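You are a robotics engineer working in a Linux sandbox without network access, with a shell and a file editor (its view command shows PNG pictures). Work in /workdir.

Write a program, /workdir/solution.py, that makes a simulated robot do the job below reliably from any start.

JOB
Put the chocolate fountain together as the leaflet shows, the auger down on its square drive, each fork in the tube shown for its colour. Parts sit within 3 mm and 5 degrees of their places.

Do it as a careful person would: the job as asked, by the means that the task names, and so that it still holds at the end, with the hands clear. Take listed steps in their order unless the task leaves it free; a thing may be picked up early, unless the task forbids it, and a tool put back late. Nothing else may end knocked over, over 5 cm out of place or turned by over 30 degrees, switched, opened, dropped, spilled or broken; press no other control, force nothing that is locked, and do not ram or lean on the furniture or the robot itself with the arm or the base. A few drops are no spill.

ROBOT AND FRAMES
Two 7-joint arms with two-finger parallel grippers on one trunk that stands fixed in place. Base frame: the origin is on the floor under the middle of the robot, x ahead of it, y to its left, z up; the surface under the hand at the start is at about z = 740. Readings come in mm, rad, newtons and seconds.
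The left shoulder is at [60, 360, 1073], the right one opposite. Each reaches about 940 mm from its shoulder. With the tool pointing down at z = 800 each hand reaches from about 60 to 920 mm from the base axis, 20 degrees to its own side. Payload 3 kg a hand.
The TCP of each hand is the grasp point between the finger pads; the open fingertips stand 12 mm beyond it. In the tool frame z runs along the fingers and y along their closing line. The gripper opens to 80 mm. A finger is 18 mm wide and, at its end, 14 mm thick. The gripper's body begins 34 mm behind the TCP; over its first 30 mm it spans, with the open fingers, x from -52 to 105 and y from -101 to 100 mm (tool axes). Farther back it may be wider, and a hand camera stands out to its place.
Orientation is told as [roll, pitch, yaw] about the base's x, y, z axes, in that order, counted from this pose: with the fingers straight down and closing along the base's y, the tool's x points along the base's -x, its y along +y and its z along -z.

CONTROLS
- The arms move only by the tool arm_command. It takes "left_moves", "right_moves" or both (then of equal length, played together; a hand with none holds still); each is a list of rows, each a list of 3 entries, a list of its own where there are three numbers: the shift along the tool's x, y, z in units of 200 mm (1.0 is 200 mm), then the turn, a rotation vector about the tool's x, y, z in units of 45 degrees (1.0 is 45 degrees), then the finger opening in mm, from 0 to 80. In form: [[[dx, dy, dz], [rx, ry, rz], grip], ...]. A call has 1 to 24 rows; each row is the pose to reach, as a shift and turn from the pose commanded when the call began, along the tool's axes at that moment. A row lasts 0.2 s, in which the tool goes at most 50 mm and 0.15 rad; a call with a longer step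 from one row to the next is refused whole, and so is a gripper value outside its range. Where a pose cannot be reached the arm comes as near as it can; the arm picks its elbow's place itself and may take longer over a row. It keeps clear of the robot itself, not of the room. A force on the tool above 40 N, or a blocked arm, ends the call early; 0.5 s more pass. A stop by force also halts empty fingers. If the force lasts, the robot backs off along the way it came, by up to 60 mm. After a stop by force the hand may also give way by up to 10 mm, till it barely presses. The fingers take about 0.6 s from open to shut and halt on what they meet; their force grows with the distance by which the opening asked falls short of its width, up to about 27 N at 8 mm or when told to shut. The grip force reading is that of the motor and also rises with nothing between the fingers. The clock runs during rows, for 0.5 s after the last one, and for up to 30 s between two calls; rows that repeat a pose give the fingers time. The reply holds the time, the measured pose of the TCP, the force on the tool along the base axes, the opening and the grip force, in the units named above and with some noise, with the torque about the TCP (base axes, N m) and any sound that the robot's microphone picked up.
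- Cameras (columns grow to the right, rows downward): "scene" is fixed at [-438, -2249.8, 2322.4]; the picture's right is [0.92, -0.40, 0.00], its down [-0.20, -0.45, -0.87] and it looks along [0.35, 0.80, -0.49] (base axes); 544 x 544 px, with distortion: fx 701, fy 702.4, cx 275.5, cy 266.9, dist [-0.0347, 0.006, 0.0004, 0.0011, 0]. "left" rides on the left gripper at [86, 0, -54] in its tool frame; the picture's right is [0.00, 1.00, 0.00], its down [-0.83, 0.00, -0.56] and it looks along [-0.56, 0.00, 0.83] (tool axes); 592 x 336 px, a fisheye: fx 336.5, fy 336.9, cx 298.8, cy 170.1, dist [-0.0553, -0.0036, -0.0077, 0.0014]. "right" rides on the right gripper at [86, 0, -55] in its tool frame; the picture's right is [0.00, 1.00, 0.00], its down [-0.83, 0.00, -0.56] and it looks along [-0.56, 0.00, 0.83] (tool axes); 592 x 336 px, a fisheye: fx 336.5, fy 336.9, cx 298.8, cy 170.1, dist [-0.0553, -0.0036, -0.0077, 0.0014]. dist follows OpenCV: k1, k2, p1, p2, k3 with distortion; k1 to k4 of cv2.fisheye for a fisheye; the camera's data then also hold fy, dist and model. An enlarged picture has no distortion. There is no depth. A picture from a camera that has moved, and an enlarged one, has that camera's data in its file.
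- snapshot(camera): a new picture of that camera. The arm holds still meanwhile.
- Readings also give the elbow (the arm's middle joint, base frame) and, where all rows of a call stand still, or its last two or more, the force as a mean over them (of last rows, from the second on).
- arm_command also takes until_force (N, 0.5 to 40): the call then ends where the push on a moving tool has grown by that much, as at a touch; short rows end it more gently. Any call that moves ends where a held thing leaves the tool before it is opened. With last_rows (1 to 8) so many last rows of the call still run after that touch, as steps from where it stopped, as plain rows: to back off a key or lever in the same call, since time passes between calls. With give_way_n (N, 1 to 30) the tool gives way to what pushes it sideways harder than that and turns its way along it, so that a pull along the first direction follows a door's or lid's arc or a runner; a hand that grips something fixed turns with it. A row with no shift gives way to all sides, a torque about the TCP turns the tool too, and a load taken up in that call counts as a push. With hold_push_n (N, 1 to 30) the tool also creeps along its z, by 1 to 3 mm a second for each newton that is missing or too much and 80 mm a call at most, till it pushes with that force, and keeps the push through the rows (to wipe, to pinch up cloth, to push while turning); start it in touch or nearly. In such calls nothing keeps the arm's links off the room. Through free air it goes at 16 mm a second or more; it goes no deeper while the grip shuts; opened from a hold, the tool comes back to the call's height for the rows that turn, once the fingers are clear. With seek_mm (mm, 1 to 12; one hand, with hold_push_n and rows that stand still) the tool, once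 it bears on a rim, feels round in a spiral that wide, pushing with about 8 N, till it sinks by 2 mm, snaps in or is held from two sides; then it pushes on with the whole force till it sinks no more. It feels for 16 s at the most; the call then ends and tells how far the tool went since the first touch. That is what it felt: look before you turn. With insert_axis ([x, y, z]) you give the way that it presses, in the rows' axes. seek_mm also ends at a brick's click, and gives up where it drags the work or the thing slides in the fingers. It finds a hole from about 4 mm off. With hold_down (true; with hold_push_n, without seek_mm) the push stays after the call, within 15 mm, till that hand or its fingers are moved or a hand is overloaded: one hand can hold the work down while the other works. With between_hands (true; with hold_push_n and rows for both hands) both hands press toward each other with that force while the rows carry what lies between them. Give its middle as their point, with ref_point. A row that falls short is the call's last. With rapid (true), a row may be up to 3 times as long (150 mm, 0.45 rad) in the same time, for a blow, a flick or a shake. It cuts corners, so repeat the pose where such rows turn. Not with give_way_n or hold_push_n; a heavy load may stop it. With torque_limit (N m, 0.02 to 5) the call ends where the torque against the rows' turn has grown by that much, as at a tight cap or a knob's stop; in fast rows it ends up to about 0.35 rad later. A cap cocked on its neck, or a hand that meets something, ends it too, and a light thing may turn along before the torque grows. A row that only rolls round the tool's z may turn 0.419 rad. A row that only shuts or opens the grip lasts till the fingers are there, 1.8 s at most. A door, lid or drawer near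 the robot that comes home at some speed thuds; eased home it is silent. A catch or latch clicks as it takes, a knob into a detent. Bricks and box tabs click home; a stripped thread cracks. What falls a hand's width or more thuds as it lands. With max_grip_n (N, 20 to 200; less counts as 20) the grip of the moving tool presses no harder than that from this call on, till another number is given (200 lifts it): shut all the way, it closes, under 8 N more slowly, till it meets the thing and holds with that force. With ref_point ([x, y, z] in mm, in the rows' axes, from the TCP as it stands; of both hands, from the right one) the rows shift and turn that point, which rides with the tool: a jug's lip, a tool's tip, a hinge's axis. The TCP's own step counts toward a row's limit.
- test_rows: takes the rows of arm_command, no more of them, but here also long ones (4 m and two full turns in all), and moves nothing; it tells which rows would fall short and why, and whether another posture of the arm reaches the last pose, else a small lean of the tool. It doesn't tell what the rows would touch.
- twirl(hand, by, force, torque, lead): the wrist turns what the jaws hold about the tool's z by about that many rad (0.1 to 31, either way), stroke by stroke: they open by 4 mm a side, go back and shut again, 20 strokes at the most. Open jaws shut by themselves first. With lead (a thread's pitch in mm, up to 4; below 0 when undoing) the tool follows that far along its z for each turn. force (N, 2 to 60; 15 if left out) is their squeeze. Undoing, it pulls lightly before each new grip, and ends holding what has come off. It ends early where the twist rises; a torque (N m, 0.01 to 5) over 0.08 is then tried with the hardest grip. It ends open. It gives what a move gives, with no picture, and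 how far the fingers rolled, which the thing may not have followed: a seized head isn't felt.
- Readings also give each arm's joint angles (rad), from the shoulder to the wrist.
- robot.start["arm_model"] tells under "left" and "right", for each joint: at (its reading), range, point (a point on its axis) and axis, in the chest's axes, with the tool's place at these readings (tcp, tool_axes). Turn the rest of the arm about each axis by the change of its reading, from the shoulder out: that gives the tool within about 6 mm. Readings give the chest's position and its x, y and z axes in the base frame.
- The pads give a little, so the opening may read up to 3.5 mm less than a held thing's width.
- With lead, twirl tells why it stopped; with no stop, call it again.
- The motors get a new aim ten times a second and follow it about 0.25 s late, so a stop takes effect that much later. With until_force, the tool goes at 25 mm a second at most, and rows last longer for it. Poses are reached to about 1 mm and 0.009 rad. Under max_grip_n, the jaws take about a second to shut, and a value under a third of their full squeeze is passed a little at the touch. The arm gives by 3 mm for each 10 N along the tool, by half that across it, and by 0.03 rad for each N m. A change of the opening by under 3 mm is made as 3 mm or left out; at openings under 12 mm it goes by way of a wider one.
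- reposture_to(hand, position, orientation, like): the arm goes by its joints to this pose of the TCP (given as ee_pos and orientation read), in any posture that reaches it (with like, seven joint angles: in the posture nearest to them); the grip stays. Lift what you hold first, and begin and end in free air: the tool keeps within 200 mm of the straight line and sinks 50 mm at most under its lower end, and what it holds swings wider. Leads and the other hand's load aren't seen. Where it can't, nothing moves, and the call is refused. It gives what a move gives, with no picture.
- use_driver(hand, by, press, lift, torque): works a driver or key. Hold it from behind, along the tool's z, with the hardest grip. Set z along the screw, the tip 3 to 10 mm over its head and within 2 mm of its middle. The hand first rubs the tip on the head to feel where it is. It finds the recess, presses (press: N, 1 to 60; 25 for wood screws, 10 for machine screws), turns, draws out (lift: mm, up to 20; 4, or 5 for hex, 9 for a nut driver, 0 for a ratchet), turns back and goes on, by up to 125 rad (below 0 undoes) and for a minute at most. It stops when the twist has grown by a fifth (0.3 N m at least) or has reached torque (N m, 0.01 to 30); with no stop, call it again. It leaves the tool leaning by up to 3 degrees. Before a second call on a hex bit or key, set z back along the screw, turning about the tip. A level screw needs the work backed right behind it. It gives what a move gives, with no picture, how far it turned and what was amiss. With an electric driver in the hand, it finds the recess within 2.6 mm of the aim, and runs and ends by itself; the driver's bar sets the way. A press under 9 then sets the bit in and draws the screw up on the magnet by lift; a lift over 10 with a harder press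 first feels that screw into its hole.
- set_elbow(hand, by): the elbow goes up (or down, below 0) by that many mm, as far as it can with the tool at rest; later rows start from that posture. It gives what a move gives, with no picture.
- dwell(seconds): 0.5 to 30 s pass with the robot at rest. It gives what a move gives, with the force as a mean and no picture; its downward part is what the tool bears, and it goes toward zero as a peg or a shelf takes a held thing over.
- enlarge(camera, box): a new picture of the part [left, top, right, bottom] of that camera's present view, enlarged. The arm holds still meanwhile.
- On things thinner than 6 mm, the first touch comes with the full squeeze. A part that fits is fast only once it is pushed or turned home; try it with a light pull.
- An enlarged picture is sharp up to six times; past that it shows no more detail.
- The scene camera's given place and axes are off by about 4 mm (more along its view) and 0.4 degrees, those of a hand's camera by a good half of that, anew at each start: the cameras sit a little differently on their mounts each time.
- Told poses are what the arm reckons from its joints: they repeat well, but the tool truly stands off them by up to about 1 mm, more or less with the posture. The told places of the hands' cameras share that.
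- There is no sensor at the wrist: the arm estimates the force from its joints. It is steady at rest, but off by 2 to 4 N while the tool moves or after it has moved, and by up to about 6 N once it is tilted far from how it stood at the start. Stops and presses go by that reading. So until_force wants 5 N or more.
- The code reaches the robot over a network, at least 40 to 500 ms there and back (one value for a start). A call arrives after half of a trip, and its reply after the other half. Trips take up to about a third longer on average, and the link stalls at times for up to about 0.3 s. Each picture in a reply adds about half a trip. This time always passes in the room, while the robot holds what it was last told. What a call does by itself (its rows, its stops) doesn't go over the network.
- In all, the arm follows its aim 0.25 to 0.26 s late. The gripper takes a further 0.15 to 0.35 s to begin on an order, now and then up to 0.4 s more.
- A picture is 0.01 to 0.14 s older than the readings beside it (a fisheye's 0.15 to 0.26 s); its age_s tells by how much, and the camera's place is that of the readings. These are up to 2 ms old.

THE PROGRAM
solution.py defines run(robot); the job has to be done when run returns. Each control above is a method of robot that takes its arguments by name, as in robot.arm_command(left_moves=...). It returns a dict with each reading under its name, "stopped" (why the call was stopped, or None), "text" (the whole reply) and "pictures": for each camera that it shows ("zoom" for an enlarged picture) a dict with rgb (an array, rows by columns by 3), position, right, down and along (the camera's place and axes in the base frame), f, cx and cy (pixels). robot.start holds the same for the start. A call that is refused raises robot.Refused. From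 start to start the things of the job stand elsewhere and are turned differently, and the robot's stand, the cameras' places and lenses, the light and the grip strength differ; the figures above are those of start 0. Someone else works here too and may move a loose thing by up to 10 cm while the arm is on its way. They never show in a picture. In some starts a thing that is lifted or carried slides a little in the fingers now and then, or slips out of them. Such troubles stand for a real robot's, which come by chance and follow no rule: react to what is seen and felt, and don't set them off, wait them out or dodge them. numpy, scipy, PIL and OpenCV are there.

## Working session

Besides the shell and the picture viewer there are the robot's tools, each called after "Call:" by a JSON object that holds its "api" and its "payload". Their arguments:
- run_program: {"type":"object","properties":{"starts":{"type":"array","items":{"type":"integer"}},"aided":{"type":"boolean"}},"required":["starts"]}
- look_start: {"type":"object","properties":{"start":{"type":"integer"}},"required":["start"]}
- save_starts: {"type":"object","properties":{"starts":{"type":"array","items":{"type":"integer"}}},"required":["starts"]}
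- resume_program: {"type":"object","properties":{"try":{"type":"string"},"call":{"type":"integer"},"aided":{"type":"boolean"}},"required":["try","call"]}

Start 0 reads:
time: 0.0
left_ee_pos: [467.4, 255.5, 1023.7]
left_orientation: [0.0, 0.0, 0.0]
left_contact_force: [0.0, 0.0, 0.0]
left_wrist_torque: [0.0, 0.0, 0.0]
left_opening: 80.0
left_gripper_force: 0.0
left_joint angles: [0.119, -0.326, 0.131, 2.548, 0.052, 0.918, 0.211]
left_elbow: [35.0, 352.0, 1398.8]
right_ee_pos: [530.6, -271.8, 1044.6]
right_orientation: [0.0, 0.0, 0.0]
right_contact_force: [0.0, 0.0, 0.0]
right_wrist_torque: [0.0, 0.0, 0.0]
right_opening: 80.0
right_gripper_force: 0.1
right_joint angles: [0.091, -0.175, 0.093, 2.339, 0.019, 0.976, 0.171]
right_elbow: [84.9, -350.2, 1398.1]
chest position: [-0.1, -0.0, 1072.9]
chest axes: [[1.0, 0.0, 0.0], [0.0, 1.0, 0.0], [0.0, 0.0, 1.0]]
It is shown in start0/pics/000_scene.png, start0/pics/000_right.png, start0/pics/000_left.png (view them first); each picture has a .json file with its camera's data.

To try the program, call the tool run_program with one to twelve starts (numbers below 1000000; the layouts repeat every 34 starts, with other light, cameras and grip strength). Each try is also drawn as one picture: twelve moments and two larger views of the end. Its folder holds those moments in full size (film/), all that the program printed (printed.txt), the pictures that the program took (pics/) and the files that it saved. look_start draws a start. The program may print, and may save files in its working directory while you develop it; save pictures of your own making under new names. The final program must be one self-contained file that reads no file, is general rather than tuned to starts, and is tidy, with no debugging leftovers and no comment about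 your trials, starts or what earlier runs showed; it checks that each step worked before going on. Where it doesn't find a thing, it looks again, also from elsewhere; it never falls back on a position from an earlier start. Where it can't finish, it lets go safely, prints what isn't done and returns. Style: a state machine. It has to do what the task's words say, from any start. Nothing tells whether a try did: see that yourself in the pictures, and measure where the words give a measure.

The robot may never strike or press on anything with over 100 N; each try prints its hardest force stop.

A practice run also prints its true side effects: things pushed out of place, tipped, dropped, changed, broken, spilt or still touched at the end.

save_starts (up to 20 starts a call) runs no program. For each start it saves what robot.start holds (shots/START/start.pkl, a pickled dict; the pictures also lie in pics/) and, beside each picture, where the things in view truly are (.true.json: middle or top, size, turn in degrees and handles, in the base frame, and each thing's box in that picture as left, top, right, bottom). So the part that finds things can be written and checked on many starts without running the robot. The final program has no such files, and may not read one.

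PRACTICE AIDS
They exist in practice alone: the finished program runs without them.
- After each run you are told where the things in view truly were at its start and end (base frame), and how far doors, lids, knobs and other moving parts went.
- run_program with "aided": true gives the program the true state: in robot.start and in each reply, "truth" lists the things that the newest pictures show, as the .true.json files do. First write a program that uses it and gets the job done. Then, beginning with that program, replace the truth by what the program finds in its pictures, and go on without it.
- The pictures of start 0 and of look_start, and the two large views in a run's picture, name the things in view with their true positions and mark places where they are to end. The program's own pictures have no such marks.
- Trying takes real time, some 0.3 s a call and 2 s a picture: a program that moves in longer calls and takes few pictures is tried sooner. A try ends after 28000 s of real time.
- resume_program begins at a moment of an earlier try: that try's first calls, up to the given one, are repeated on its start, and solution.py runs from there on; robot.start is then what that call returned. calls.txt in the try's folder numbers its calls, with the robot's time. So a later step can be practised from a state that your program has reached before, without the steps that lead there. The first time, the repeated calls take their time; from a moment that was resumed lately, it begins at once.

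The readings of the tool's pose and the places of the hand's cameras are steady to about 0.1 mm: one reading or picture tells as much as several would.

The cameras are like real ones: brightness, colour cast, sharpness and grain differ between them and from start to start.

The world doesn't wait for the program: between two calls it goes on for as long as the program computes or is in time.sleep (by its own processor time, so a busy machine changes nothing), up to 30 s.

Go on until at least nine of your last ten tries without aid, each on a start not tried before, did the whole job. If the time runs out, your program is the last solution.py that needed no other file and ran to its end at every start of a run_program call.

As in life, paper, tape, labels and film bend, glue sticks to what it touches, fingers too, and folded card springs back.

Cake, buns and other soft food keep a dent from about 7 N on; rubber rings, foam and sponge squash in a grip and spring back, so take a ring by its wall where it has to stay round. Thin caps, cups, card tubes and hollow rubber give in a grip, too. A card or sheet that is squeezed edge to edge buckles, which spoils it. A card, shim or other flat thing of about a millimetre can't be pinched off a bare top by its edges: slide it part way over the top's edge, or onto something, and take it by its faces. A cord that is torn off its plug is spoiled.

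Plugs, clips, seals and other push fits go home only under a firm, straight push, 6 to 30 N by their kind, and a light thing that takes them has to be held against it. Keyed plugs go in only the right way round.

```bash
cd /workdir; ls -laR . | head -50; cat start0/pics/*.json | head -150; nproc; free -g; python3 -c "import cv2, scipy, numpy, sys; print(cv2.__version__, scipy.__version__, numpy.__version__, sys.version)"
```

```text
.:
total 16
drwxr-xr-x  4 agent agent 4096 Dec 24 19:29 .
drwxr-xr-x 22 root  root  4096 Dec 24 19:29 ..
drwxr-xr-x  2 agent agent 4096 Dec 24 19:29 pics
drwxr-xr-x  3 agent agent 4096 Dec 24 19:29 start0

./pics:
total 8
drwxr-xr-x 2 agent agent 4096 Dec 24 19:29 .
drwxr-xr-x 4 agent agent 4096 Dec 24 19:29 ..

./start0:
total 12
drwxr-xr-x 3 agent agent 4096 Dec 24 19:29 .
drwxr-xr-x 4 agent agent 4096 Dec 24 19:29 ..
drwxr-xr-x 2 agent agent 4096 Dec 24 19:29 pics

./start0/pics:
total 980
drwxr-xr-x 2 agent agent   4096 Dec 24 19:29 .
drwxr-xr-x 3 agent agent   4096 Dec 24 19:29 ..
-rw-r--r-- 1 agent agent    271 Jan  1  1970 000_left.json
-rw-r--r-- 1 agent agent 294516 Jan  1  1970 000_left.png
-rw-r--r-- 1 agent agent    271 Jan  1  1970 000_right.json
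-rw-r--r-- 1 agent agent 277410 Jan  1  1970 000_right.png
-rw-r--r-- 1 agent agent    276 Jan  1  1970 000_scene.json
-rw-r--r-- 1 agent agent 407332 Jan  1  1970 000_scene.png
{"position": [381.0, 255.7, 1078.8], "right": [-0.0012, 1.0, 0.0012], "down": [0.8269, 0.0003, 0.5623], "along": [0.5623, 0.0017, -0.8269], "f": 336.5, "cx": 298.8, "cy": 170.1, "fy": 336.9, "dist": [-0.0553, -0.0036, -0.0077, 0.0014], "model": "fisheye", "age_s": 0.171}{"position": [445.1, -271.5, 1098.8], "right": [-0.0002, 1.0, 0.0015], "down": [0.827, -0.0007, 0.5623], "along": [0.5623, 0.0014, -0.827], "f": 336.5, "cx": 298.8, "cy": 170.1, "fy": 336.9, "dist": [-0.0553, -0.0036, -0.0077, 0.0014], "model": "fisheye", "age_s": 0.181}{"position": [-438.0, -2249.8, 2322.4], "right": [0.9155, -0.4024, 0.0], "down": [-0.1975, -0.4493, -0.8713], "along": [0.3506, 0.7976, -0.4908], "f": 701.0, "cx": 275.5, "cy": 266.9, "fy": 702.4, "dist": [-0.0347, 0.006, 0.0004, 0.0011, 0], "model": "radial", "age_s": 0.114}2
               total        used        free      shared  buff/cache   available
Mem:               3           0           3           0           0           3
Swap:              0           0           0
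4.12.0 1.16.1 2.3.5 3.13.15 (main, Aug  5 2026, 12:25:43) [GCC 15.3.0]
```

View /workdir/start0/pics/000_scene.png

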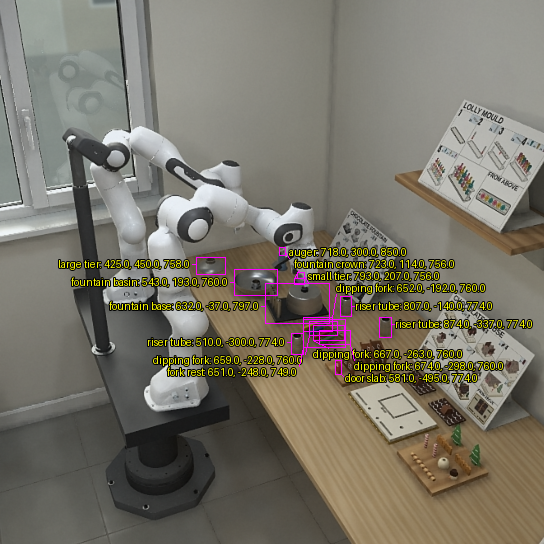

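View /workdir/start0/pics/000_right.png

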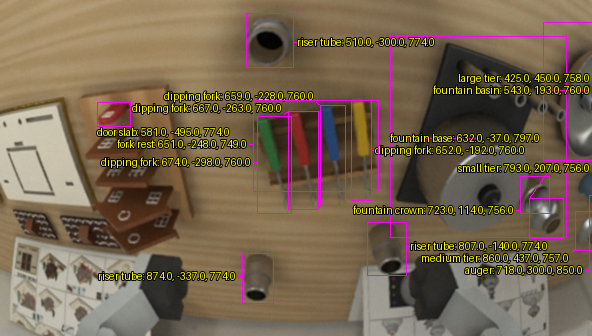

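View /workdir/start0/pics/000_left.png

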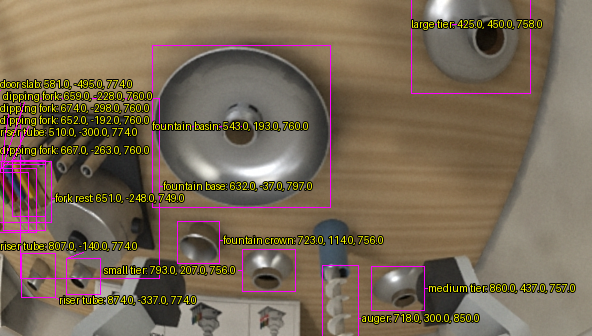

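Call:
{"api": "save_starts", "payload": {"starts": [0,1,2,3,4,5,6,7,8,9,10,11,12,13,14,15,16,17,18,19]}}

```text
shots/0: start.pkl, pics/000_scene.true.json, pics/000_right.true.json, pics/000_left.true.json
shots/1: start.pkl, pics/000_scene.true.json, pics/000_right.true.json, pics/000_left.true.json
shots/2: start.pkl, pics/000_scene.true.json, pics/000_right.true.json, pics/000_left.true.json
shots/3: start.pkl, pics/000_scene.true.json, pics/000_right.true.json, pics/000_left.true.json
shots/4: start.pkl, pics/000_scene.true.json, pics/000_right.true.json, pics/000_left.true.json
shots/5: start.pkl, pics/000_scene.true.json, pics/000_right.true.json, pics/000_left.true.json
shots/6: start.pkl, pics/000_scene.true.json, pics/000_right.true.json, pics/000_left.true.json
shots/7: start.pkl, pics/000_scene.true.json, pics/000_right.true.json, pics/000_left.true.json
shots/8: start.pkl, pics/000_scene.true.json, pics/000_right.true.json, pics/000_left.true.json
shots/9: start.pkl, pics/000_scene.true.json, pics/000_right.true.json, pics/000_left.true.json
shots/10: start.pkl, pics/000_scene.true.json, pics/000_right.true.json, pics/000_left.true.json
shots/11: start.pkl, pics/000_scene.true.json, pics/000_right.true.json, pics/000_left.true.json
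shots/12: start.pkl, pics/000_scene.true.json, pics/000_right.true.json, pics/000_left.true.json
shots/13: start.pkl, pics/000_scene.true.json, pics/000_right.true.json, pics/000_left.true.json
shots/14: start.pkl, pics/000_scene.true.json, pics/000_right.true.json, pics/000_left.true.json
shots/15: start.pkl, pics/000_scene.true.json, pics/000_right.true.json, pics/000_left.true.json
shots/16: start.pkl, pics/000_scene.true.json, pics/000_right.true.json, pics/000_left.true.json
shots/17: start.pkl, pics/000_scene.true.json, pics/000_right.true.json, pics/000_left.true.json
shots/18: start.pkl, pics/000_scene.true.json, pics/000_right.true.json, pics/000_left.true.json
shots/19: start.pkl, pics/000_scene.true.json, pics/000_right.true.json, pics/000_left.true.json
```

Call:
{"api": "look_start", "payload": {"start": 1}}

```text
time: 0.0
left_ee_pos: [534.9, 307.6, 1100.4]
left_orientation: [0.0, 0.0, 0.002]
left_contact_force: [0.0, 0.0, 0.0]
left_wrist_torque: [0.0, 0.0, 0.0]
left_opening: 80.0
left_gripper_force: 0.2
left_joint angles: [0.005, -0.232, 0.099, 2.25, 0.024, 1.124, 0.091]
left_elbow: [67.0, 352.0, 1399.0]
right_ee_pos: [660.2, -185.0, 1050.9]
right_orientation: [0.0, 0.002, 0.001]
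right_contact_force: [0.0, 0.0, 0.0]
right_wrist_torque: [0.0, 0.0, 0.0]
right_opening: 80.0
right_gripper_force: 0.1
right_joint angles: [0.215, 0.25, 0.075, 1.794, -0.021, 1.1, 0.297]
right_elbow: [212.8, -319.9, 1359.1]
chest position: [-0.0, 0.1, 1073.0]
chest axes: [[1.0, 0.0004, 0.0], [-0.0004, 1.0, 0.0], [0.0, 0.0, 1.0]]
pictures: runs/002_start1/pics/000_scene.png, runs/002_start1/pics/000_right.png, runs/002_start1/pics/000_left.png
```

```bash
cd /workdir; ls shots/0 shots/0/pics; for c in scene left right; do python3 -c "
import json
d=json.load(open('shots/0/pics/000_$c.true.json'))
print('$c', type(d))
for t in (d if isinstance(d,list) else d.items()): print(t)
"; done; python3 -c "
import pickle
s=pickle.load(open('shots/0/start.pkl','rb'))
for k,v in s.items():
    if k!='pictures': print(k, ':', v)
print({k:list(v.keys()) for k,v in s['pictures'].items()})
"
```

```text
shots/0:
pics
start.pkl

shots/0/pics:
000_left.json
000_left.png
000_left.true.json
000_right.json
000_right.png
000_right.true.json
000_scene.json
000_scene.png
000_scene.true.json
scene <class 'dict'>
('time_s', 0.0)
('things', [{'name': 'fountain base', 'centre': [632.0, -37.0, 797.0], 'size': [230.0, 166.0, 115.0], 'yaw': 172.0, 'tilt': 0, 'foot_top_z': [740.0, 855.0], 'box': [265, 283, 329, 323]}, {'name': 'fountain basin', 'centre': [543.0, 193.0, 760.0], 'size': [188.0, 188.0, 40.0], 'yaw': -7.0, 'tilt': 0, 'foot_top_z': [740.0, 780.0], 'box': [234, 269, 277, 295]}, {'name': 'riser tube', 'centre': [874.0, -337.0, 774.0], 'size': [45.0, 45.0, 69.0], 'yaw': 44.0, 'tilt': 0, 'foot_top_z': [740.0, 809.0], 'box': [379, 317, 391, 337]}, {'name': 'large tier', 'centre': [425.0, 450.0, 758.0], 'size': [132.0, 132.0, 36.0], 'yaw': -69.0, 'tilt': 0, 'foot_top_z': [740.0, 776.0], 'box': [196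, 257, 225, 274]}, {'name': 'riser tube', 'centre': [807.0, -140.0, 774.0], 'size': [45.0, 45.0, 69.0], 'yaw': 0.0, 'tilt': 0, 'foot_top_z': [740.0, 809.0], 'box': [340, 296, 351, 316]}, {'name': 'medium tier', 'centre': [860.0, 437.0, 757.0], 'size': [106.0, 106.0, 34.0], 'yaw': 52.0, 'tilt': 0, 'foot_top_z': [740.0, 774.0]}, {'name': 'riser tube', 'centre': [510.0, -300.0, 774.0], 'size': [45.0, 45.0, 69.0], 'yaw': -83.0, 'tilt': 0, 'foot_top_z': [740.0, 809.0], 'box': [291, 333, 303, 354]}, {'name': 'small tier', 'centre': [793.0, 207.0, 756.0], 'size': [80.0, 80.0, 33.0], 'yaw': -91.0, 'tilt': 0, 'foot_top_z': [740.0, 773.0], 'box': [297, 272, 304, 278]}, {'name': 'fountain crown', 'centre': [723.0, 114.0, 756.0], 'size': [58.0, 58.0, 33.0], 'yaw': 174.0, 'tilt': 0, 'foot_top_z': [740.0, 773.0], 'box': [294, 278, 304, 284]}, {'name': 'auger', 'centre': [718.0, 300.0, 850.0], 'size': [28.0, 28.0, 205.0], 'yaw': -118.0, 'tilt': 0, 'foot_top_z': [748.0, 953.0], 'box': [279, 247, 285, 255]}, {'name': 'dipping fork', 'centre': [667.0, -263.0, 760.0], 'size': [13.0, 13.0, 144.0], 'yaw': -79.0, 'tilt': 90, 'foot_top_z': [754.0, 767.0], 'box': [313, 325, 344, 340]}, {'name': 'dipping fork', 'centre': [652.0, -192.0, 760.0], 'size': [13.0, 13.0, 144.0], 'yaw': -79.0, 'tilt': 90, 'foot_top_z': [754.0, 767.0], 'box': [303, 317, 332, 331]}, {'name': 'dipping fork', 'centre': [674.0, -298.0, 760.0], 'size': [13.0, 13.0, 144.0], 'yaw': -79.0, 'tilt': 90, 'foot_top_z': [754.0, 767.0], 'box': [319, 330, 350, 344]}, {'name': 'dipping fork', 'centre': [659.0, -228.0, 760.0], 'size': [13.0, 13.0, 144.0], 'yaw': -79.0, 'tilt': 90, 'foot_top_z': [754.0, 767.0], 'box': [309, 321, 337, 335]}, {'name': 'fork rest', 'centre': [651.0, -248.0, 749.0], 'size': [140.0, 100.0, 18.0], 'yaw': -79.0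, 'tilt': 0, 'foot_top_z': [740.0, 758.0], 'box': [303, 319, 345, 347]}, {'name': 'door slab', 'centre': [581.0, -495.0, 774.0], 'size': [28.0, 7.0, 56.0], 'yaw': -90.0, 'tilt': 0, 'foot_top_z': [746.0, 802.0], 'box': [335, 360, 341, 374]}])
left <class 'dict'>
('time_s', 0.0)
('things', [{'name': 'fountain base', 'centre': [632.0, -37.0, 797.0], 'size': [230.0, 166.0, 115.0], 'yaw': 172.0, 'tilt': 0, 'foot_top_z': [740.0, 855.0], 'box': [20, 98, 159, 278]}, {'name': 'fountain basin', 'centre': [543.0, 193.0, 760.0], 'size': [188.0, 188.0, 40.0], 'yaw': -7.0, 'tilt': 0, 'foot_top_z': [740.0, 780.0], 'box': [152, 45, 330, 207]}, {'name': 'riser tube', 'centre': [874.0, -337.0, 774.0], 'size': [45.0, 45.0, 69.0], 'yaw': 44.0, 'tilt': 0, 'foot_top_z': [740.0, 809.0], 'box': [21, 253, 55, 297]}, {'name': 'large tier', 'centre': [425.0, 450.0, 758.0], 'size': [132.0, 132.0, 36.0], 'yaw': -69.0, 'tilt': 0, 'foot_top_z': [740.0, 776.0], 'box': [411, -39, 530, 93]}, {'name': 'riser tube', 'centre': [807.0, -140.0, 774.0], 'size': [45.0, 45.0, 69.0], 'yaw': 0.0, 'tilt': 0, 'foot_top_z': [740.0, 809.0], 'box': [66, 258, 100, 294]}, {'name': 'medium tier', 'centre': [860.0, 437.0, 757.0], 'size': [106.0, 106.0, 34.0], 'yaw': 52.0, 'tilt': 0, 'foot_top_z': [740.0, 774.0], 'box': [371, 266, 424, 310]}, {'name': 'riser tube', 'centre': [510.0, -300.0, 774.0], 'size': [45.0, 45.0, 69.0], 'yaw': -83.0, 'tilt': 0, 'foot_top_z': [740.0, 809.0], 'box': [-41, 109, -7, 153]}, {'name': 'small tier', 'centre': [793.0, 207.0, 756.0], 'size': [80.0, 80.0, 33.0], 'yaw': -91.0, 'tilt': 0, 'foot_top_z': [740.0, 773.0], 'box': [242, 249, 295, 291]}, {'name': 'fountain crown', 'centre': [723.0, 114.0, 756.0], 'size': [58.0, 58.0, 33.0], 'yaw': 174.0, 'tilt': 0, 'foot_top_z': [740.0, 773.0], 'box': [177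, 221, 219, 263]}, {'name': 'auger', 'centre': [718.0, 300.0, 850.0], 'size': [28.0, 28.0, 205.0], 'yaw': -118.0, 'tilt': 0, 'foot_top_z': [748.0, 953.0], 'box': [322, 265, 358, 375]}, {'name': 'dipping fork', 'centre': [667.0, -263.0, 760.0], 'size': [13.0, 13.0, 144.0], 'yaw': -79.0, 'tilt': 90, 'foot_top_z': [754.0, 767.0], 'box': [-4, 168, 36, 232]}, {'name': 'dipping fork', 'centre': [652.0, -192.0, 760.0], 'size': [13.0, 13.0, 144.0], 'yaw': -79.0, 'tilt': 90, 'foot_top_z': [754.0, 767.0], 'box': [12, 160, 45, 216]}, {'name': 'dipping fork', 'centre': [674.0, -298.0, 760.0], 'size': [13.0, 13.0, 144.0], 'yaw': -79.0, 'tilt': 90, 'foot_top_z': [754.0, 767.0], 'box': [-11, 172, 28, 232]}, {'name': 'dipping fork', 'centre': [659.0, -228.0, 760.0], 'size': [13.0, 13.0, 144.0], 'yaw': -79.0, 'tilt': 90, 'foot_top_z': [754.0, 767.0], 'box': [3, 164, 45, 230]}, {'name': 'fork rest', 'centre': [651.0, -248.0, 749.0], 'size': [140.0, 100.0, 18.0], 'yaw': -79.0, 'tilt': 0, 'foot_top_z': [740.0, 758.0], 'box': [-4, 161, 51, 222]}, {'name': 'door slab', 'centre': [581.0, -495.0, 774.0], 'size': [28.0, 7.0, 56.0], 'yaw': -90.0, 'tilt': 0, 'foot_top_z': [746.0, 802.0], 'box': [-49, 162, -39, 176]}])
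right <class 'dict'>
('time_s', 0.0)
('things', [{'name': 'fountain base', 'centre': [632.0, -37.0, 797.0], 'size': [230.0, 166.0, 115.0], 'yaw': 172.0, 'tilt': 0, 'foot_top_z': [740.0, 855.0], 'box': [390, 36, 566, 237]}, {'name': 'fountain basin', 'centre': [543.0, 193.0, 760.0], 'size': [188.0, 188.0, 40.0], 'yaw': -7.0, 'tilt': 0, 'foot_top_z': [740.0, 780.0], 'box': [543, 22, 632, 160]}, {'name': 'riser tube', 'centre': [874.0, -337.0, 774.0], 'size': [45.0, 45.0, 69.0], 'yaw': 44.0, 'tilt': 0, 'foot_top_z': [740.0, 809.0], 'box': [242, 253, 273, 303]}, {'name': 'large tier', 'centre': [425.0, 450.0, 758.0], 'size': [132.0, 132.0, 36.0], 'yaw': -69.0, 'tilt': 0, 'foot_top_z': [740.0, 776.0], 'box': [635, 73, 639, 88]}, {'name': 'riser tube', 'centre': [807.0, -140.0, 774.0], 'size': [45.0, 45.0, 69.0], 'yaw': 0.0, 'tilt': 0, 'foot_top_z': [740.0, 809.0], 'box': [367, 222, 406, 275]}, {'name': 'medium tier', 'centre': [860.0, 437.0, 757.0], 'size': [106.0, 106.0, 34.0], 'yaw': 52.0, 'tilt': 0, 'foot_top_z': [740.0, 774.0], 'box': [575, 211, 604, 250]}, {'name': 'riser tube', 'centre': [510.0, -300.0, 774.0], 'size': [45.0, 45.0, 69.0], 'yaw': -83.0, 'tilt': 0, 'foot_top_z': [740.0, 809.0], 'box': [246, 13, 293, 67]}, {'name': 'small tier', 'centre': [793.0, 207.0, 756.0], 'size': [80.0, 80.0, 33.0], 'yaw': -91.0, 'tilt': 0, 'foot_top_z': [740.0, 773.0], 'box': [529, 198, 563, 238]}, {'name': 'fountain crown', 'centre': [723.0, 114.0, 756.0], 'size': [58.0, 58.0, 33.0], 'yaw': 174.0, 'tilt': 0, 'foot_top_z': [740.0, 773.0], 'box': [520, 176, 549, 213]}, {'name': 'auger', 'centre': [718.0, 300.0, 850.0], 'size': [28.0, 28.0, 205.0], 'yaw': -118.0, 'tilt': 0, 'foot_top_z': [748.0, 953.0], 'box': [589, 195, 643, 279]}, {'name': 'dipping fork', 'centre': [667.0, -263.0, 760.0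], 'size': [13.0, 13.0, 144.0], 'yaw': -79.0, 'tilt': 90, 'foot_top_z': [754.0, 767.0], 'box': [288, 111, 318, 209]}, {'name': 'dipping fork', 'centre': [652.0, -192.0, 760.0], 'size': [13.0, 13.0, 144.0], 'yaw': -79.0, 'tilt': 90, 'foot_top_z': [754.0, 767.0], 'box': [351, 100, 371, 200]}, {'name': 'dipping fork', 'centre': [674.0, -298.0, 760.0], 'size': [13.0, 13.0, 144.0], 'yaw': -79.0, 'tilt': 90, 'foot_top_z': [754.0, 767.0], 'box': [257, 116, 291, 213]}, {'name': 'dipping fork', 'centre': [659.0, -228.0, 760.0], 'size': [13.0, 13.0, 144.0], 'yaw': -79.0, 'tilt': 90, 'foot_top_z': [754.0, 767.0], 'box': [320, 105, 345, 205]}, {'name': 'fork rest', 'centre': [651.0, -248.0, 749.0], 'size': [140.0, 100.0, 18.0], 'yaw': -79.0, 'tilt': 0, 'foot_top_z': [740.0, 758.0], 'box': [253, 100, 378, 191]}, {'name': 'door slab', 'centre': [581.0, -495.0, 774.0], 'size': [28.0, 7.0, 56.0], 'yaw': -90.0, 'tilt': 0, 'foot_top_z': [746.0, 802.0], 'box': [97, 102, 130, 126]}])
stopped : None
text : time: 0.0
left_ee_pos: [467.4, 255.5, 1023.7]
left_orientation: [0.0, 0.0, 0.0]
left_contact_force: [0.0, 0.0, 0.0]
left_wrist_torque: [0.0, 0.0, 0.0]
left_opening: 80.0
left_gripper_force: 0.0
left_joint angles: [0.119, -0.326, 0.131, 2.548, 0.052, 0.918, 0.211]
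left_elbow: [35.0, 352.0, 1398.8]
right_ee_pos: [530.6, -271.8, 1044.6]
right_orientation: [0.0, 0.0, 0.0]
right_contact_force: [0.0, 0.0, 0.0]
right_wrist_torque: [0.0, 0.0, 0.0]
right_opening: 80.0
right_gripper_force: 0.1
right_joint angles: [0.091, -0.175, 0.093, 2.339, 0.019, 0.976, 0.171]
right_elbow: [84.9, -350.2, 1398.1]
chest position: [-0.1, -0.0, 1072.9]
chest axes: [[1.0, 0.0, 0.0], [0.0, 1.0, 0.0], [0.0, 0.0, 1.0]]
time : 0.0
left_ee_pos : [467.4, 255.5, 1023.7]
left_orientation : [0.0, 0.0, 0.0]
left_contact_force : [0.0, 0.0, 0.0]
left_wrist_torque : [0.0, 0.0, 0.0]
left_opening : 80.0
left_gripper_force : 0.0
left_joint angles : [0.119, -0.326, 0.131, 2.548, 0.052, 0.918, 0.211]
left_elbow : [35.0, 352.0, 1398.8]
right_ee_pos : [530.6, -271.8, 1044.6]
right_orientation : [0.0, 0.0, 0.0]
right_contact_force : [0.0, 0.0, 0.0]
right_wrist_torque : [0.0, 0.0, 0.0]
right_opening : 80.0
right_gripper_force : 0.1
right_joint angles : [0.091, -0.175, 0.093, 2.339, 0.019, 0.976, 0.171]
right_elbow : [84.9, -350.2, 1398.1]
chest position : [-0.1, -0.0, 1072.9]
chest axes : [[1.0, 0.0, 0.0], [0.0, 1.0, 0.0], [0.0, 0.0, 1.0]]
arm_model : {'left': {'at': [0.11868, -0.32673, 0.1302, 2.5487, 0.05253, 0.91735, 0.21049], 'range': [[-2.86234, 2.86234], [-1.72788, 1.72788], [-2.86234, 2.86234], [0.10472, 3.03687], [-2.86234, 2.86234], [-0.57596, 3.12414], [-3.64774, 2.07694]], 'point': [[60.0, 360.0, 0.0], [60.0, 360.0, 0.0], [-40.7, 372.0, 299.3], [35.0, 352.2, 325.5], [381.3, 273.9, 157.6], [381.3, 273.9, 157.6], [467.4, 255.5, 50.7]], 'axis': [[0.0, 0.0, -1.0], [0.1185, 0.993, 0.0], [0.3187, -0.038, -0.9471], [0.2395, 0.97, 0.0416], [-0.7767, 0.1657, 0.6076], [0.2086, 0.978, 0.0], [-0.0003, 0.0001, 1.0]], 'slides': [False, False, False, False, False, False, False], 'tcp':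 [467.4, 255.5, -49.3], 'tool_axes': [[-1.0, -0.0003, -0.0003], [-0.0003, 1.0, -0.0001], [0.0003, -0.0001, -1.0]]}, 'right': {'at': [0.09006, -0.17471, 0.0925, 2.33944, 0.01972, 0.97599, 0.17069], 'range': [[-2.86234, 2.86234], [-1.72788, 1.72788], [-2.86234, 2.86234], [0.10472, 3.03687], [-2.86234, 2.86234], [-0.57596, 3.12414], [-3.64774, 2.07694]], 'point': [[60.0, -360.0, 0.0], [60.0, -360.0, 0.0], [5.3, -364.9, 311.2], [85.2, -350.1, 325.5], [443.9, -286.7, 178.7], [443.9, -286.7, 178.7], [530.7, -271.8, 71.7]], 'axis': [[0.0, 0.0, 1.0], [-0.09, 0.9959, 0.0], [-0.1732, -0.0156, 0.9848], [-0.1802, 0.9835, -0.0161], [0.8164, 0.1404, -0.5601], [-0.1694, 0.9856, 0.0002], [0.0003, 0.0003, -1.0]], 'slides': [False, False, False, False, False, False, False], 'tcp': [530.7, -271.8, -28.3], 'tool_axes': [[-1.0, 0.0005, -0.0003], [0.0005, 1.0, 0.0003], [0.0003, 0.0003, -1.0]]}}
{'scene': ['position', 'right', 'down', 'along', 'f', 'cx', 'cy', 'fy', 'dist', 'model', 'age_s', 'rgb'], 'right': ['position', 'right', 'down', 'along', 'f', 'cx', 'cy', 'fy', 'dist', 'model', 'age_s', 'rgb'], 'left': ['position', 'right', 'down', 'along', 'f', 'cx', 'cy', 'fy', 'dist', 'model', 'age_s', 'rgb']}
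```

View /workdir/runs/002_start1/pics/000_scene.png

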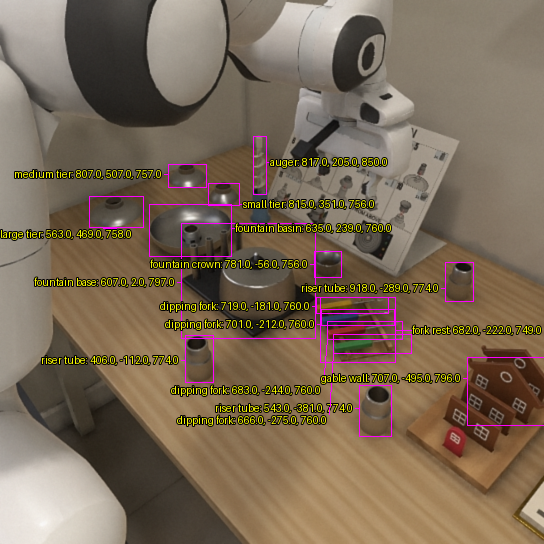

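View /workdir/shots/0/pics/000_scene.png

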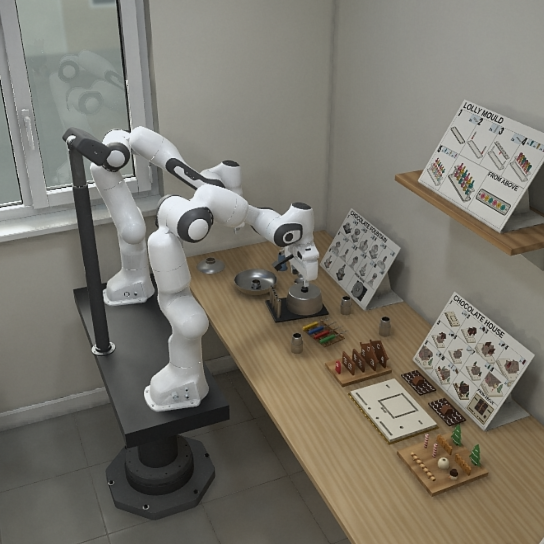

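Call:
{"api": "save_starts", "payload": {"starts": [20,21,22,23,24,25,26,27,28,29,30,31,32,33]}}

```text
shots/20: start.pkl, pics/000_scene.true.json, pics/000_right.true.json, pics/000_left.true.json
shots/21: start.pkl, pics/000_scene.true.json, pics/000_right.true.json, pics/000_left.true.json
shots/22: start.pkl, pics/000_scene.true.json, pics/000_right.true.json, pics/000_left.true.json
shots/23: start.pkl, pics/000_scene.true.json, pics/000_right.true.json, pics/000_left.true.json
shots/24: start.pkl, pics/000_scene.true.json, pics/000_right.true.json, pics/000_left.true.json
shots/25: start.pkl, pics/000_scene.true.json, pics/000_right.true.json, pics/000_left.true.json
shots/26: start.pkl, pics/000_scene.true.json, pics/000_right.true.json, pics/000_left.true.json
shots/27: start.pkl, pics/000_scene.true.json, pics/000_right.true.json, pics/000_left.true.json
shots/28: start.pkl, pics/000_scene.true.json, pics/000_right.true.json, pics/000_left.true.json
shots/29: start.pkl, pics/000_scene.true.json, pics/000_right.true.json, pics/000_left.true.json
shots/30: start.pkl, pics/000_scene.true.json, pics/000_right.true.json, pics/000_left.true.json
shots/31: start.pkl, pics/000_scene.true.json, pics/000_right.true.json, pics/000_left.true.json
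shots/32: start.pkl, pics/000_scene.true.json, pics/000_right.true.json, pics/000_left.true.json
shots/33: start.pkl, pics/000_scene.true.json, pics/000_right.true.json, pics/000_left.true.json
```

```bash
cd /workdir; mkdir -p dev v; cat > dev/mont.py <<'E'
import sys, cv2, numpy as np
def mont(files, cols, out, scale=1.0, labels=None):
    ims=[cv2.imread(f) if isinstance(f,str) else f for f in files]
    ims=[cv2.resize(i,None,fx=scale,fy=scale,interpolation=cv2.INTER_AREA if scale<1 else cv2.INTER_CUBIC) for i in ims]
    h=max(i.shape[0] for i in ims); w=max(i.shape[1] for i in ims)
    rows=(len(ims)+cols-1)//cols
    M=np.zeros((rows*h,cols*w,3),np.uint8)
    for k,i in enumerate(ims):
        r,c=divmod(k,cols)
        M[r*h:r*h+i.shape[0],c*w:c*w+i.shape[1]]=i
        if labels: cv2.putText(M,str(labels[k]),(c*w+4,r*h+16),0,0.55,(0,255,255),2)
    cv2.imwrite(out,M)
if __name__=='__main__':
    mont(sys.argv[4:],int(sys.argv[2]),sys.argv[1],float(sys.argv[3]),[f.split('/')[-1][:14] for f in sys.argv[4:]])
E
python3 -c "
import sys; sys.path.insert(0,'dev')
from mont import mont
mont([f'shots/{i}/pics/000_scene.png' for i in range(0,12)],4,'v/m1.png',0.85,list(range(12)))
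"
```

```text
(no output)
```

View /workdir/v/m1.png

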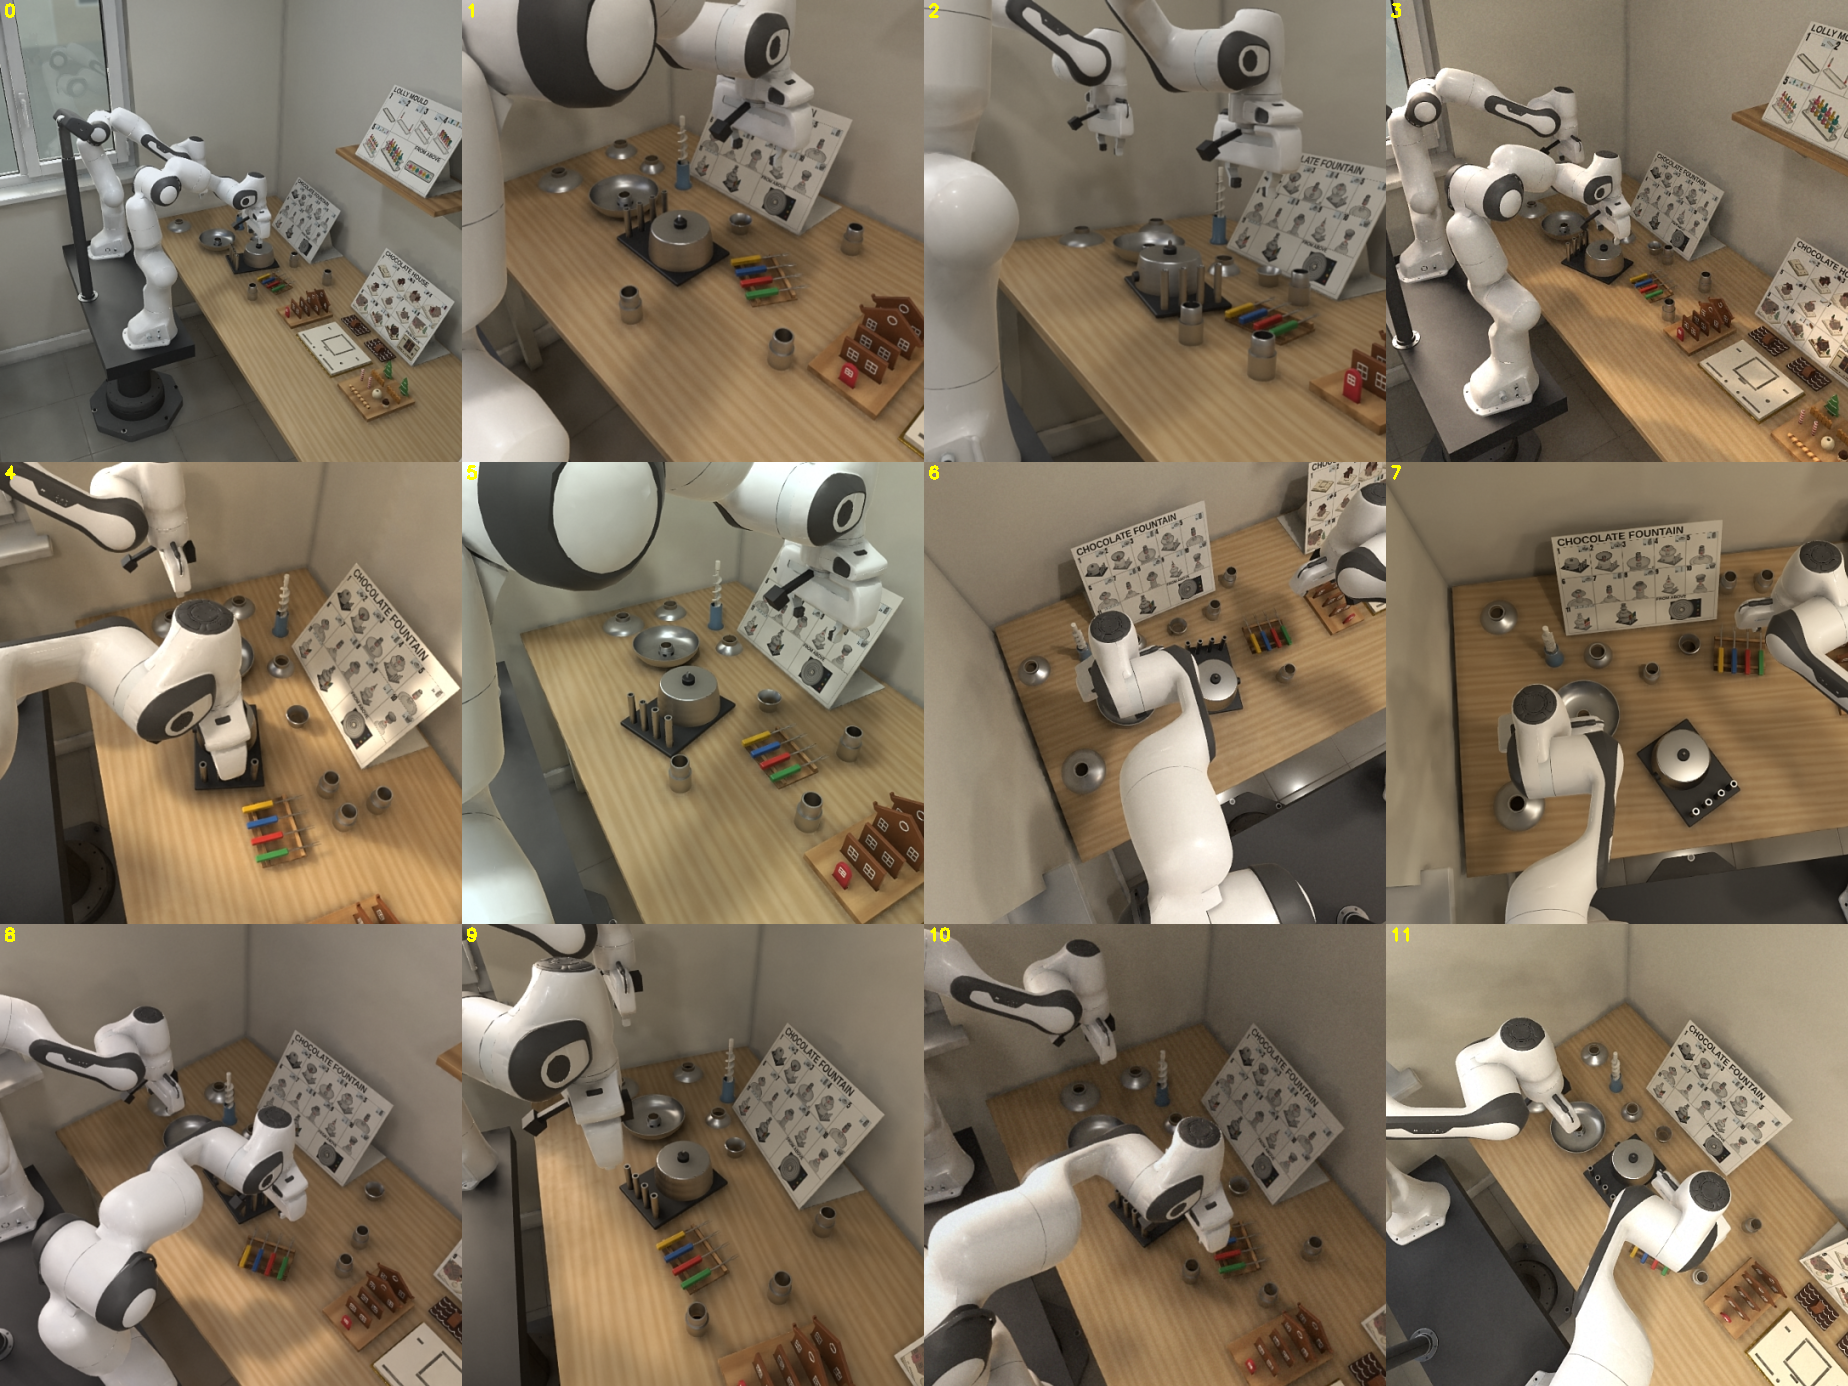

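```bash
cd /workdir; cat > dev/lay.py <<'E'
import json, pickle, numpy as np
def things(s):
    out={}
    for c in ('scene','left','right'):
        for t in json.load(open(f'shots/{s}/pics/000_{c}.true.json'))['things']:
            out[(t['name'],tuple(t['centre']))]=t
    return list(out.values())
if __name__=='__main__':
  names=set()
  for s in range(34):
    T=things(s)
    st=pickle.load(open(f'shots/{s}/start.pkl','rb'))
    line=f'{s:2d} '
    for n in ['fountain base','fountain basin','large tier','medium tier','small tier','fountain crown','auger','fork rest','riser tube']:
        for t in T:
            if t['name']==n:
                line+=f"{n.replace('fountain ','')[:4]}:{t['centre'][0]:.0f},{t['centre'][1]:.0f}"+(f"/{t['yaw']:.0f}" if n in('fountain base','fork rest') else '')+' '
    line+=f"z{[t['foot_top_z'][0] for t in T if t['name']=='fountain base']}"
    print(line)
    names|={(t['name'],tuple(t['size'])) for t in T}
  print(sorted(names))
E
python3 dev/lay.py
```

```text
 0 base:632,-37/172 basi:543,193 larg:425,450 medi:860,437 smal:793,207 crow:723,114 auge:718,300 fork:651,-248/-79 rise:874,-337 rise:807,-140 rise:510,-300 z[740.0]
 1 base:607,2/90 basi:635,239 larg:563,469 medi:807,507 smal:815,351 crow:781,-56 auge:817,205 fork:682,-222/-119 rise:543,-381 rise:918,-289 rise:406,-112 z[740.0]
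 2 base:583,9/-100 basi:664,275 larg:567,496 medi:799,480 smal:769,87 crow:804,-36 auge:896,292 fork:661,-213/-80 rise:791,-152 rise:530,-353 rise:496,-195 z[740.0]
 3 base:578,13/112 basi:583,287 larg:544,511 medi:804,421 smal:771,101 crow:807,-43 auge:771,212 fork:667,-221/-95 rise:812,-123 rise:623,-378 rise:822,-331 z[740.0]
 4 base:592,-2/-106 basi:661,257 larg:569,462 medi:787,460 smal:818,189 crow:786,10 auge:872,321 fork:626,-236/-95 rise:866,-259 rise:775,-268 rise:774,-188 z[740.0]
 5 base:491,51/-160 basi:581,307 larg:530,517 medi:697,520 smal:753,245 crow:698,-22 auge:784,374 fork:619,-170/-92 rise:754,-233 rise:565,-324 rise:401,-132 z[740.0]
 6 base:602,16/-16 basi:653,274 larg:509,482 medi:872,508 smal:819,177 crow:802,26 auge:842,337 fork:656,-230/-99 rise:508,-201 rise:803,-105 rise:892,-216 z[740.0]
 7 base:418,49/-152 basi:594,297 larg:391,486 medi:916,502 smal:767,240 crow:756,-9 auge:772,359 fork:716,-144/-101 rise:686,105 rise:913,-246 rise:922,-145 z[740.0]
 8 base:643,21/-97 basi:617,256 larg:650,469 medi:823,396 smal:798,170 crow:938,-240 auge:775,269 fork:547,-215/-57 rise:689,-372 rise:802,53 rise:787,-334 z[740.0]
 9 base:560,104/-161 basi:577,360 larg:514,566 medi:759,576 smal:766,312 crow:758,166 auge:834,401 fork:540,-108/-78 rise:850,-138 rise:499,-251 rise:678,-246 z[740.0]
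10 base:549,-13/-169 basi:484,238 larg:508,455 medi:701,444 smal:723,210 crow:767,-77 auge:732,316 fork:659,-225/-103 rise:828,-325 rise:524,-236 rise:659,-374 z[740.0]
11 base:633,38/180 basi:602,252 larg:560,457 medi:833,463 smal:791,190 crow:815,51 auge:811,306 fork:551,-219/-68 rise:598,-363 rise:686,-134 rise:829,-354 z[740.0]
12 base:549,56/-115 basi:577,311 larg:472,519 medi:785,500 smal:746,167 crow:764,-159 auge:801,374 fork:483,-178/-83 rise:770,-59 rise:840,-290 rise:655,-171 z[740.0]
13 base:541,17/169 basi:555,264 larg:528,503 medi:853,524 smal:741,208 crow:744,77 auge:724,320 fork:608,-208/-65 rise:775,-290 rise:749,-160 rise:862,-196 z[740.0]
14 base:543,89/-174 basi:664,325 larg:457,447 medi:802,526 smal:822,219 crow:774,78 auge:804,313 rise:946,-218 rise:797,-316 rise:730,-17 z[740.0]
15 base:552,13/-18 basi:619,254 larg:585,494 medi:924,482 smal:800,158 crow:784,-54 auge:815,276 fork:737,-222/-103 rise:911,-271 rise:618,-256 rise:855,-354 z[740.0]
16 base:641,-3/-88 basi:564,244 larg:533,455 medi:915,472 smal:789,208 crow:847,-244 auge:775,349 fork:690,-229/-97 rise:810,-71 rise:812,-346 rise:629,-359 z[740.0]
17 base:579,-17/-21 basi:558,244 larg:641,468 medi:858,410 smal:794,122 crow:799,16 auge:728,302 fork:694,-226/-87 rise:822,-85 rise:586,-179 rise:740,-357 z[740.0]
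18 base:577,-19/-19 basi:551,243 larg:546,447 medi:844,402 smal:739,184 crow:778,43 auge:763,279 fork:628,-242/-79 rise:775,-88 rise:441,-283 rise:856,-230 z[740.0]
19 base:589,44/90 basi:590,283 larg:628,520 medi:920,457 smal:786,306 crow:784,-15 auge:908,338 fork:783,-150/-92 rise:820,127 rise:617,-236 rise:761,-330 z[740.0]
20 base:567,-10/-96 basi:583,257 larg:663,459 medi:890,449 smal:778,189 crow:801,-253 auge:789,299 fork:655,-225/-90 rise:538,-287 rise:888,-282 rise:651,-366 z[740.0]
21 base:489,32/-162 basi:588,283 larg:487,513 medi:707,466 smal:761,261 crow:711,76 auge:807,348 fork:591,-226/-77 rise:883,-180 rise:733,-208 rise:759,-44 z[740.0]
22 base:502,44/-169 basi:529,324 larg:609,545 medi:879,473 smal:718,221 crow:737,-12 auge:720,332 fork:636,-214/-57 rise:864,-177 rise:724,121 rise:459,-188 z[740.0]
23 base:602,32/-179 basi:591,281 larg:583,490 medi:797,414 smal:795,173 crow:806,19 auge:896,280 fork:669,-168/-61 rise:803,-104 rise:870,-268 rise:692,-318 z[740.0]
24 base:629,-5/-87 basi:660,255 larg:537,449 medi:787,437 smal:825,196 crow:817,42 auge:865,291 fork:661,-217/-92 rise:532,-252 rise:953,-264 rise:697,-340 z[740.0]
25 base:541,-48/-178 basi:529,248 larg:497,471 medi:835,440 smal:769,186 crow:745,-54 auge:704,285 fork:605,-225/-90 rise:757,82 rise:429,-291 rise:912,-294 z[740.0]
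26 base:523,50/150 basi:633,319 larg:647,530 medi:933,505 smal:802,217 crow:721,60 auge:857,367 fork:529,-192/-116 rise:809,106 rise:827,-132 rise:712,-112 z[740.0]
27 base:498,102/132 basi:616,375 larg:547,611 medi:928,569 smal:821,323 crow:706,68 auge:834,446 rise:802,8 rise:513,-93 rise:805,-140 z[740.0]
28 base:656,-2/-83 basi:626,288 larg:595,499 medi:915,450 smal:803,187 crow:929,-288 auge:843,304 fork:602,-228/-93 rise:756,-181 rise:582,-362 rise:791,-325 z[740.0]
29 base:525,25/5 basi:558,270 larg:507,479 medi:800,428 smal:746,169 crow:749,-5 auge:727,293 fork:629,-215/-85 rise:874,-229 rise:727,-355 rise:383,-141 z[740.0]
30 base:641,55/-92 basi:437,304 larg:597,529 medi:832,493 smal:747,264 crow:816,142 auge:721,366 fork:663,-159/-91 rise:651,236 rise:639,-312 rise:751,-296 z[740.0]
31 base:630,-34/1 basi:561,219 larg:551,472 medi:874,421 smal:794,167 crow:875,-239 auge:800,287 fork:688,-254/-91 rise:808,13 rise:819,-80 rise:727,-374 z[740.0]
32 base:576,36/-96 basi:474,312 larg:643,559 medi:883,505 smal:709,228 crow:736,71 auge:763,372 fork:498,-201/-68 rise:680,-289 rise:715,-150 rise:756,-242 z[740.0]
33 base:510,52/46 basi:589,314 larg:536,520 medi:854,522 smal:723,143 crow:726,29 auge:753,338 fork:583,-208/-108 rise:754,-73 rise:879,-175 rise:777,-227 z[740.0]
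[('auger', (28.0, 28.0, 205.0)), ('dipping fork', (13.0, 13.0, 144.0)), ('door slab', (28.0, 7.0, 56.0)), ('fork rest', (140.0, 100.0, 18.0)), ('fountain base', (230.0, 166.0, 115.0)), ('fountain basin', (188.0, 188.0, 40.0)), ('fountain crown', (58.0, 58.0, 33.0)), ('gable wall', (131.0, 7.0, 100.0)), ('large tier', (132.0, 132.0, 36.0)), ('medium tier', (106.0, 106.0, 34.0)), ('narrow pot', (52.0, 52.0, 75.0)), ('riser tube', (45.0, 45.0, 69.0)), ('side wall', (81.0, 7.0, 61.0)), ('small tier', (80.0, 80.0, 33.0))]
```

```bash
cd /workdir; cat > dev/lib0.py <<'E'
import numpy as np, pickle, time
from scipy.spatial.transform import Rotation as Rot
R0=np.diag([-1.,1.,-1.])
def ori2R(o): return Rot.from_euler('xyz',o).as_matrix()@R0
def R2ori(R): return Rot.from_matrix(R@R0).as_euler('xyz')
def rpy(r=0,p=0,y=0): return ori2R(np.radians([r,p,y]))
class Bot:
    def __init__(s,robot):
        s.r=robot; s.last=robot.start; s.grip={h:s.last[h+'_opening'] for h in('left','right')}; s.n=0
    def pose(s,h): return np.array(s.last[h+'_ee_pos'],float), ori2R(s.last[h+'_orientation'])
    def rows(s,h,p,R,grip,step=45,astep=0.14):
        p0,Ra=s.pose(h)
        d=Ra.T@(np.array(p,float)-p0); rv=Rot.from_matrix(Ra.T@R).as_rotvec()
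        n=int(max(1,np.ceil(np.linalg.norm(d)/step),np.ceil(np.linalg.norm(rv)/astep)))
        return [[(d*k/n/200).tolist(),(rv*k/n/(np.pi/4)).tolist(),float(grip)] for k in range(1,n+1)]
    def go(s,h,p,R=None,grip=None,step=45,hold=0,**kw):
        if R is None: R=s.pose(h)[1]
        if grip is not None: s.grip[h]=grip
        while True:
            rows=s.rows(h,p,R,s.grip[h],step)
            rows+= [rows[-1]]*hold
            s.last=s.r.arm_command(**{h+'_moves':rows[:24]},**kw)
            if s.last['stopped'] or len(rows)<=24: break
        q,Rq=s.pose(h)
        print(h,'go',np.round(p,1),'->',q,np.round(np.degrees(s.last[h+'_orientation']),1),'F',s.last[h+'_contact_force'],'T',s.last[h+'_wrist_torque'],'op',s.last[h+'_opening'],s.last[h+'_gripper_force'],'stop',s.last['stopped'],'pics',list(s.last.get('pictures',{})),'t',s.last['time'])
        return s.last
    def save(s,name,rep):
        pickle.dump(rep,open(name+'.pkl','wb'))
E
cat > dev/e1.py <<'E'
def run(robot):
    b=Bot(robot)
    r=b.go('left',[600,350,1150],rpy())
    print(r['text']); print(r.keys())
    r=b.go('right',[720,20,1080],rpy(0,-25,0))
    r=robot.snapshot(camera='right'); print(r['text']); b.save('a',r)
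    r=robot.enlarge(camera='right',box=[100,0,500,336]); print(r['text'], {k:(v if k!='rgb' else v.shape) for k,v in r['pictures']['zoom'].items()}); b.save('b',r)
E
cat dev/lib0.py dev/e1.py > solution.py
```

```text
(no output)
```

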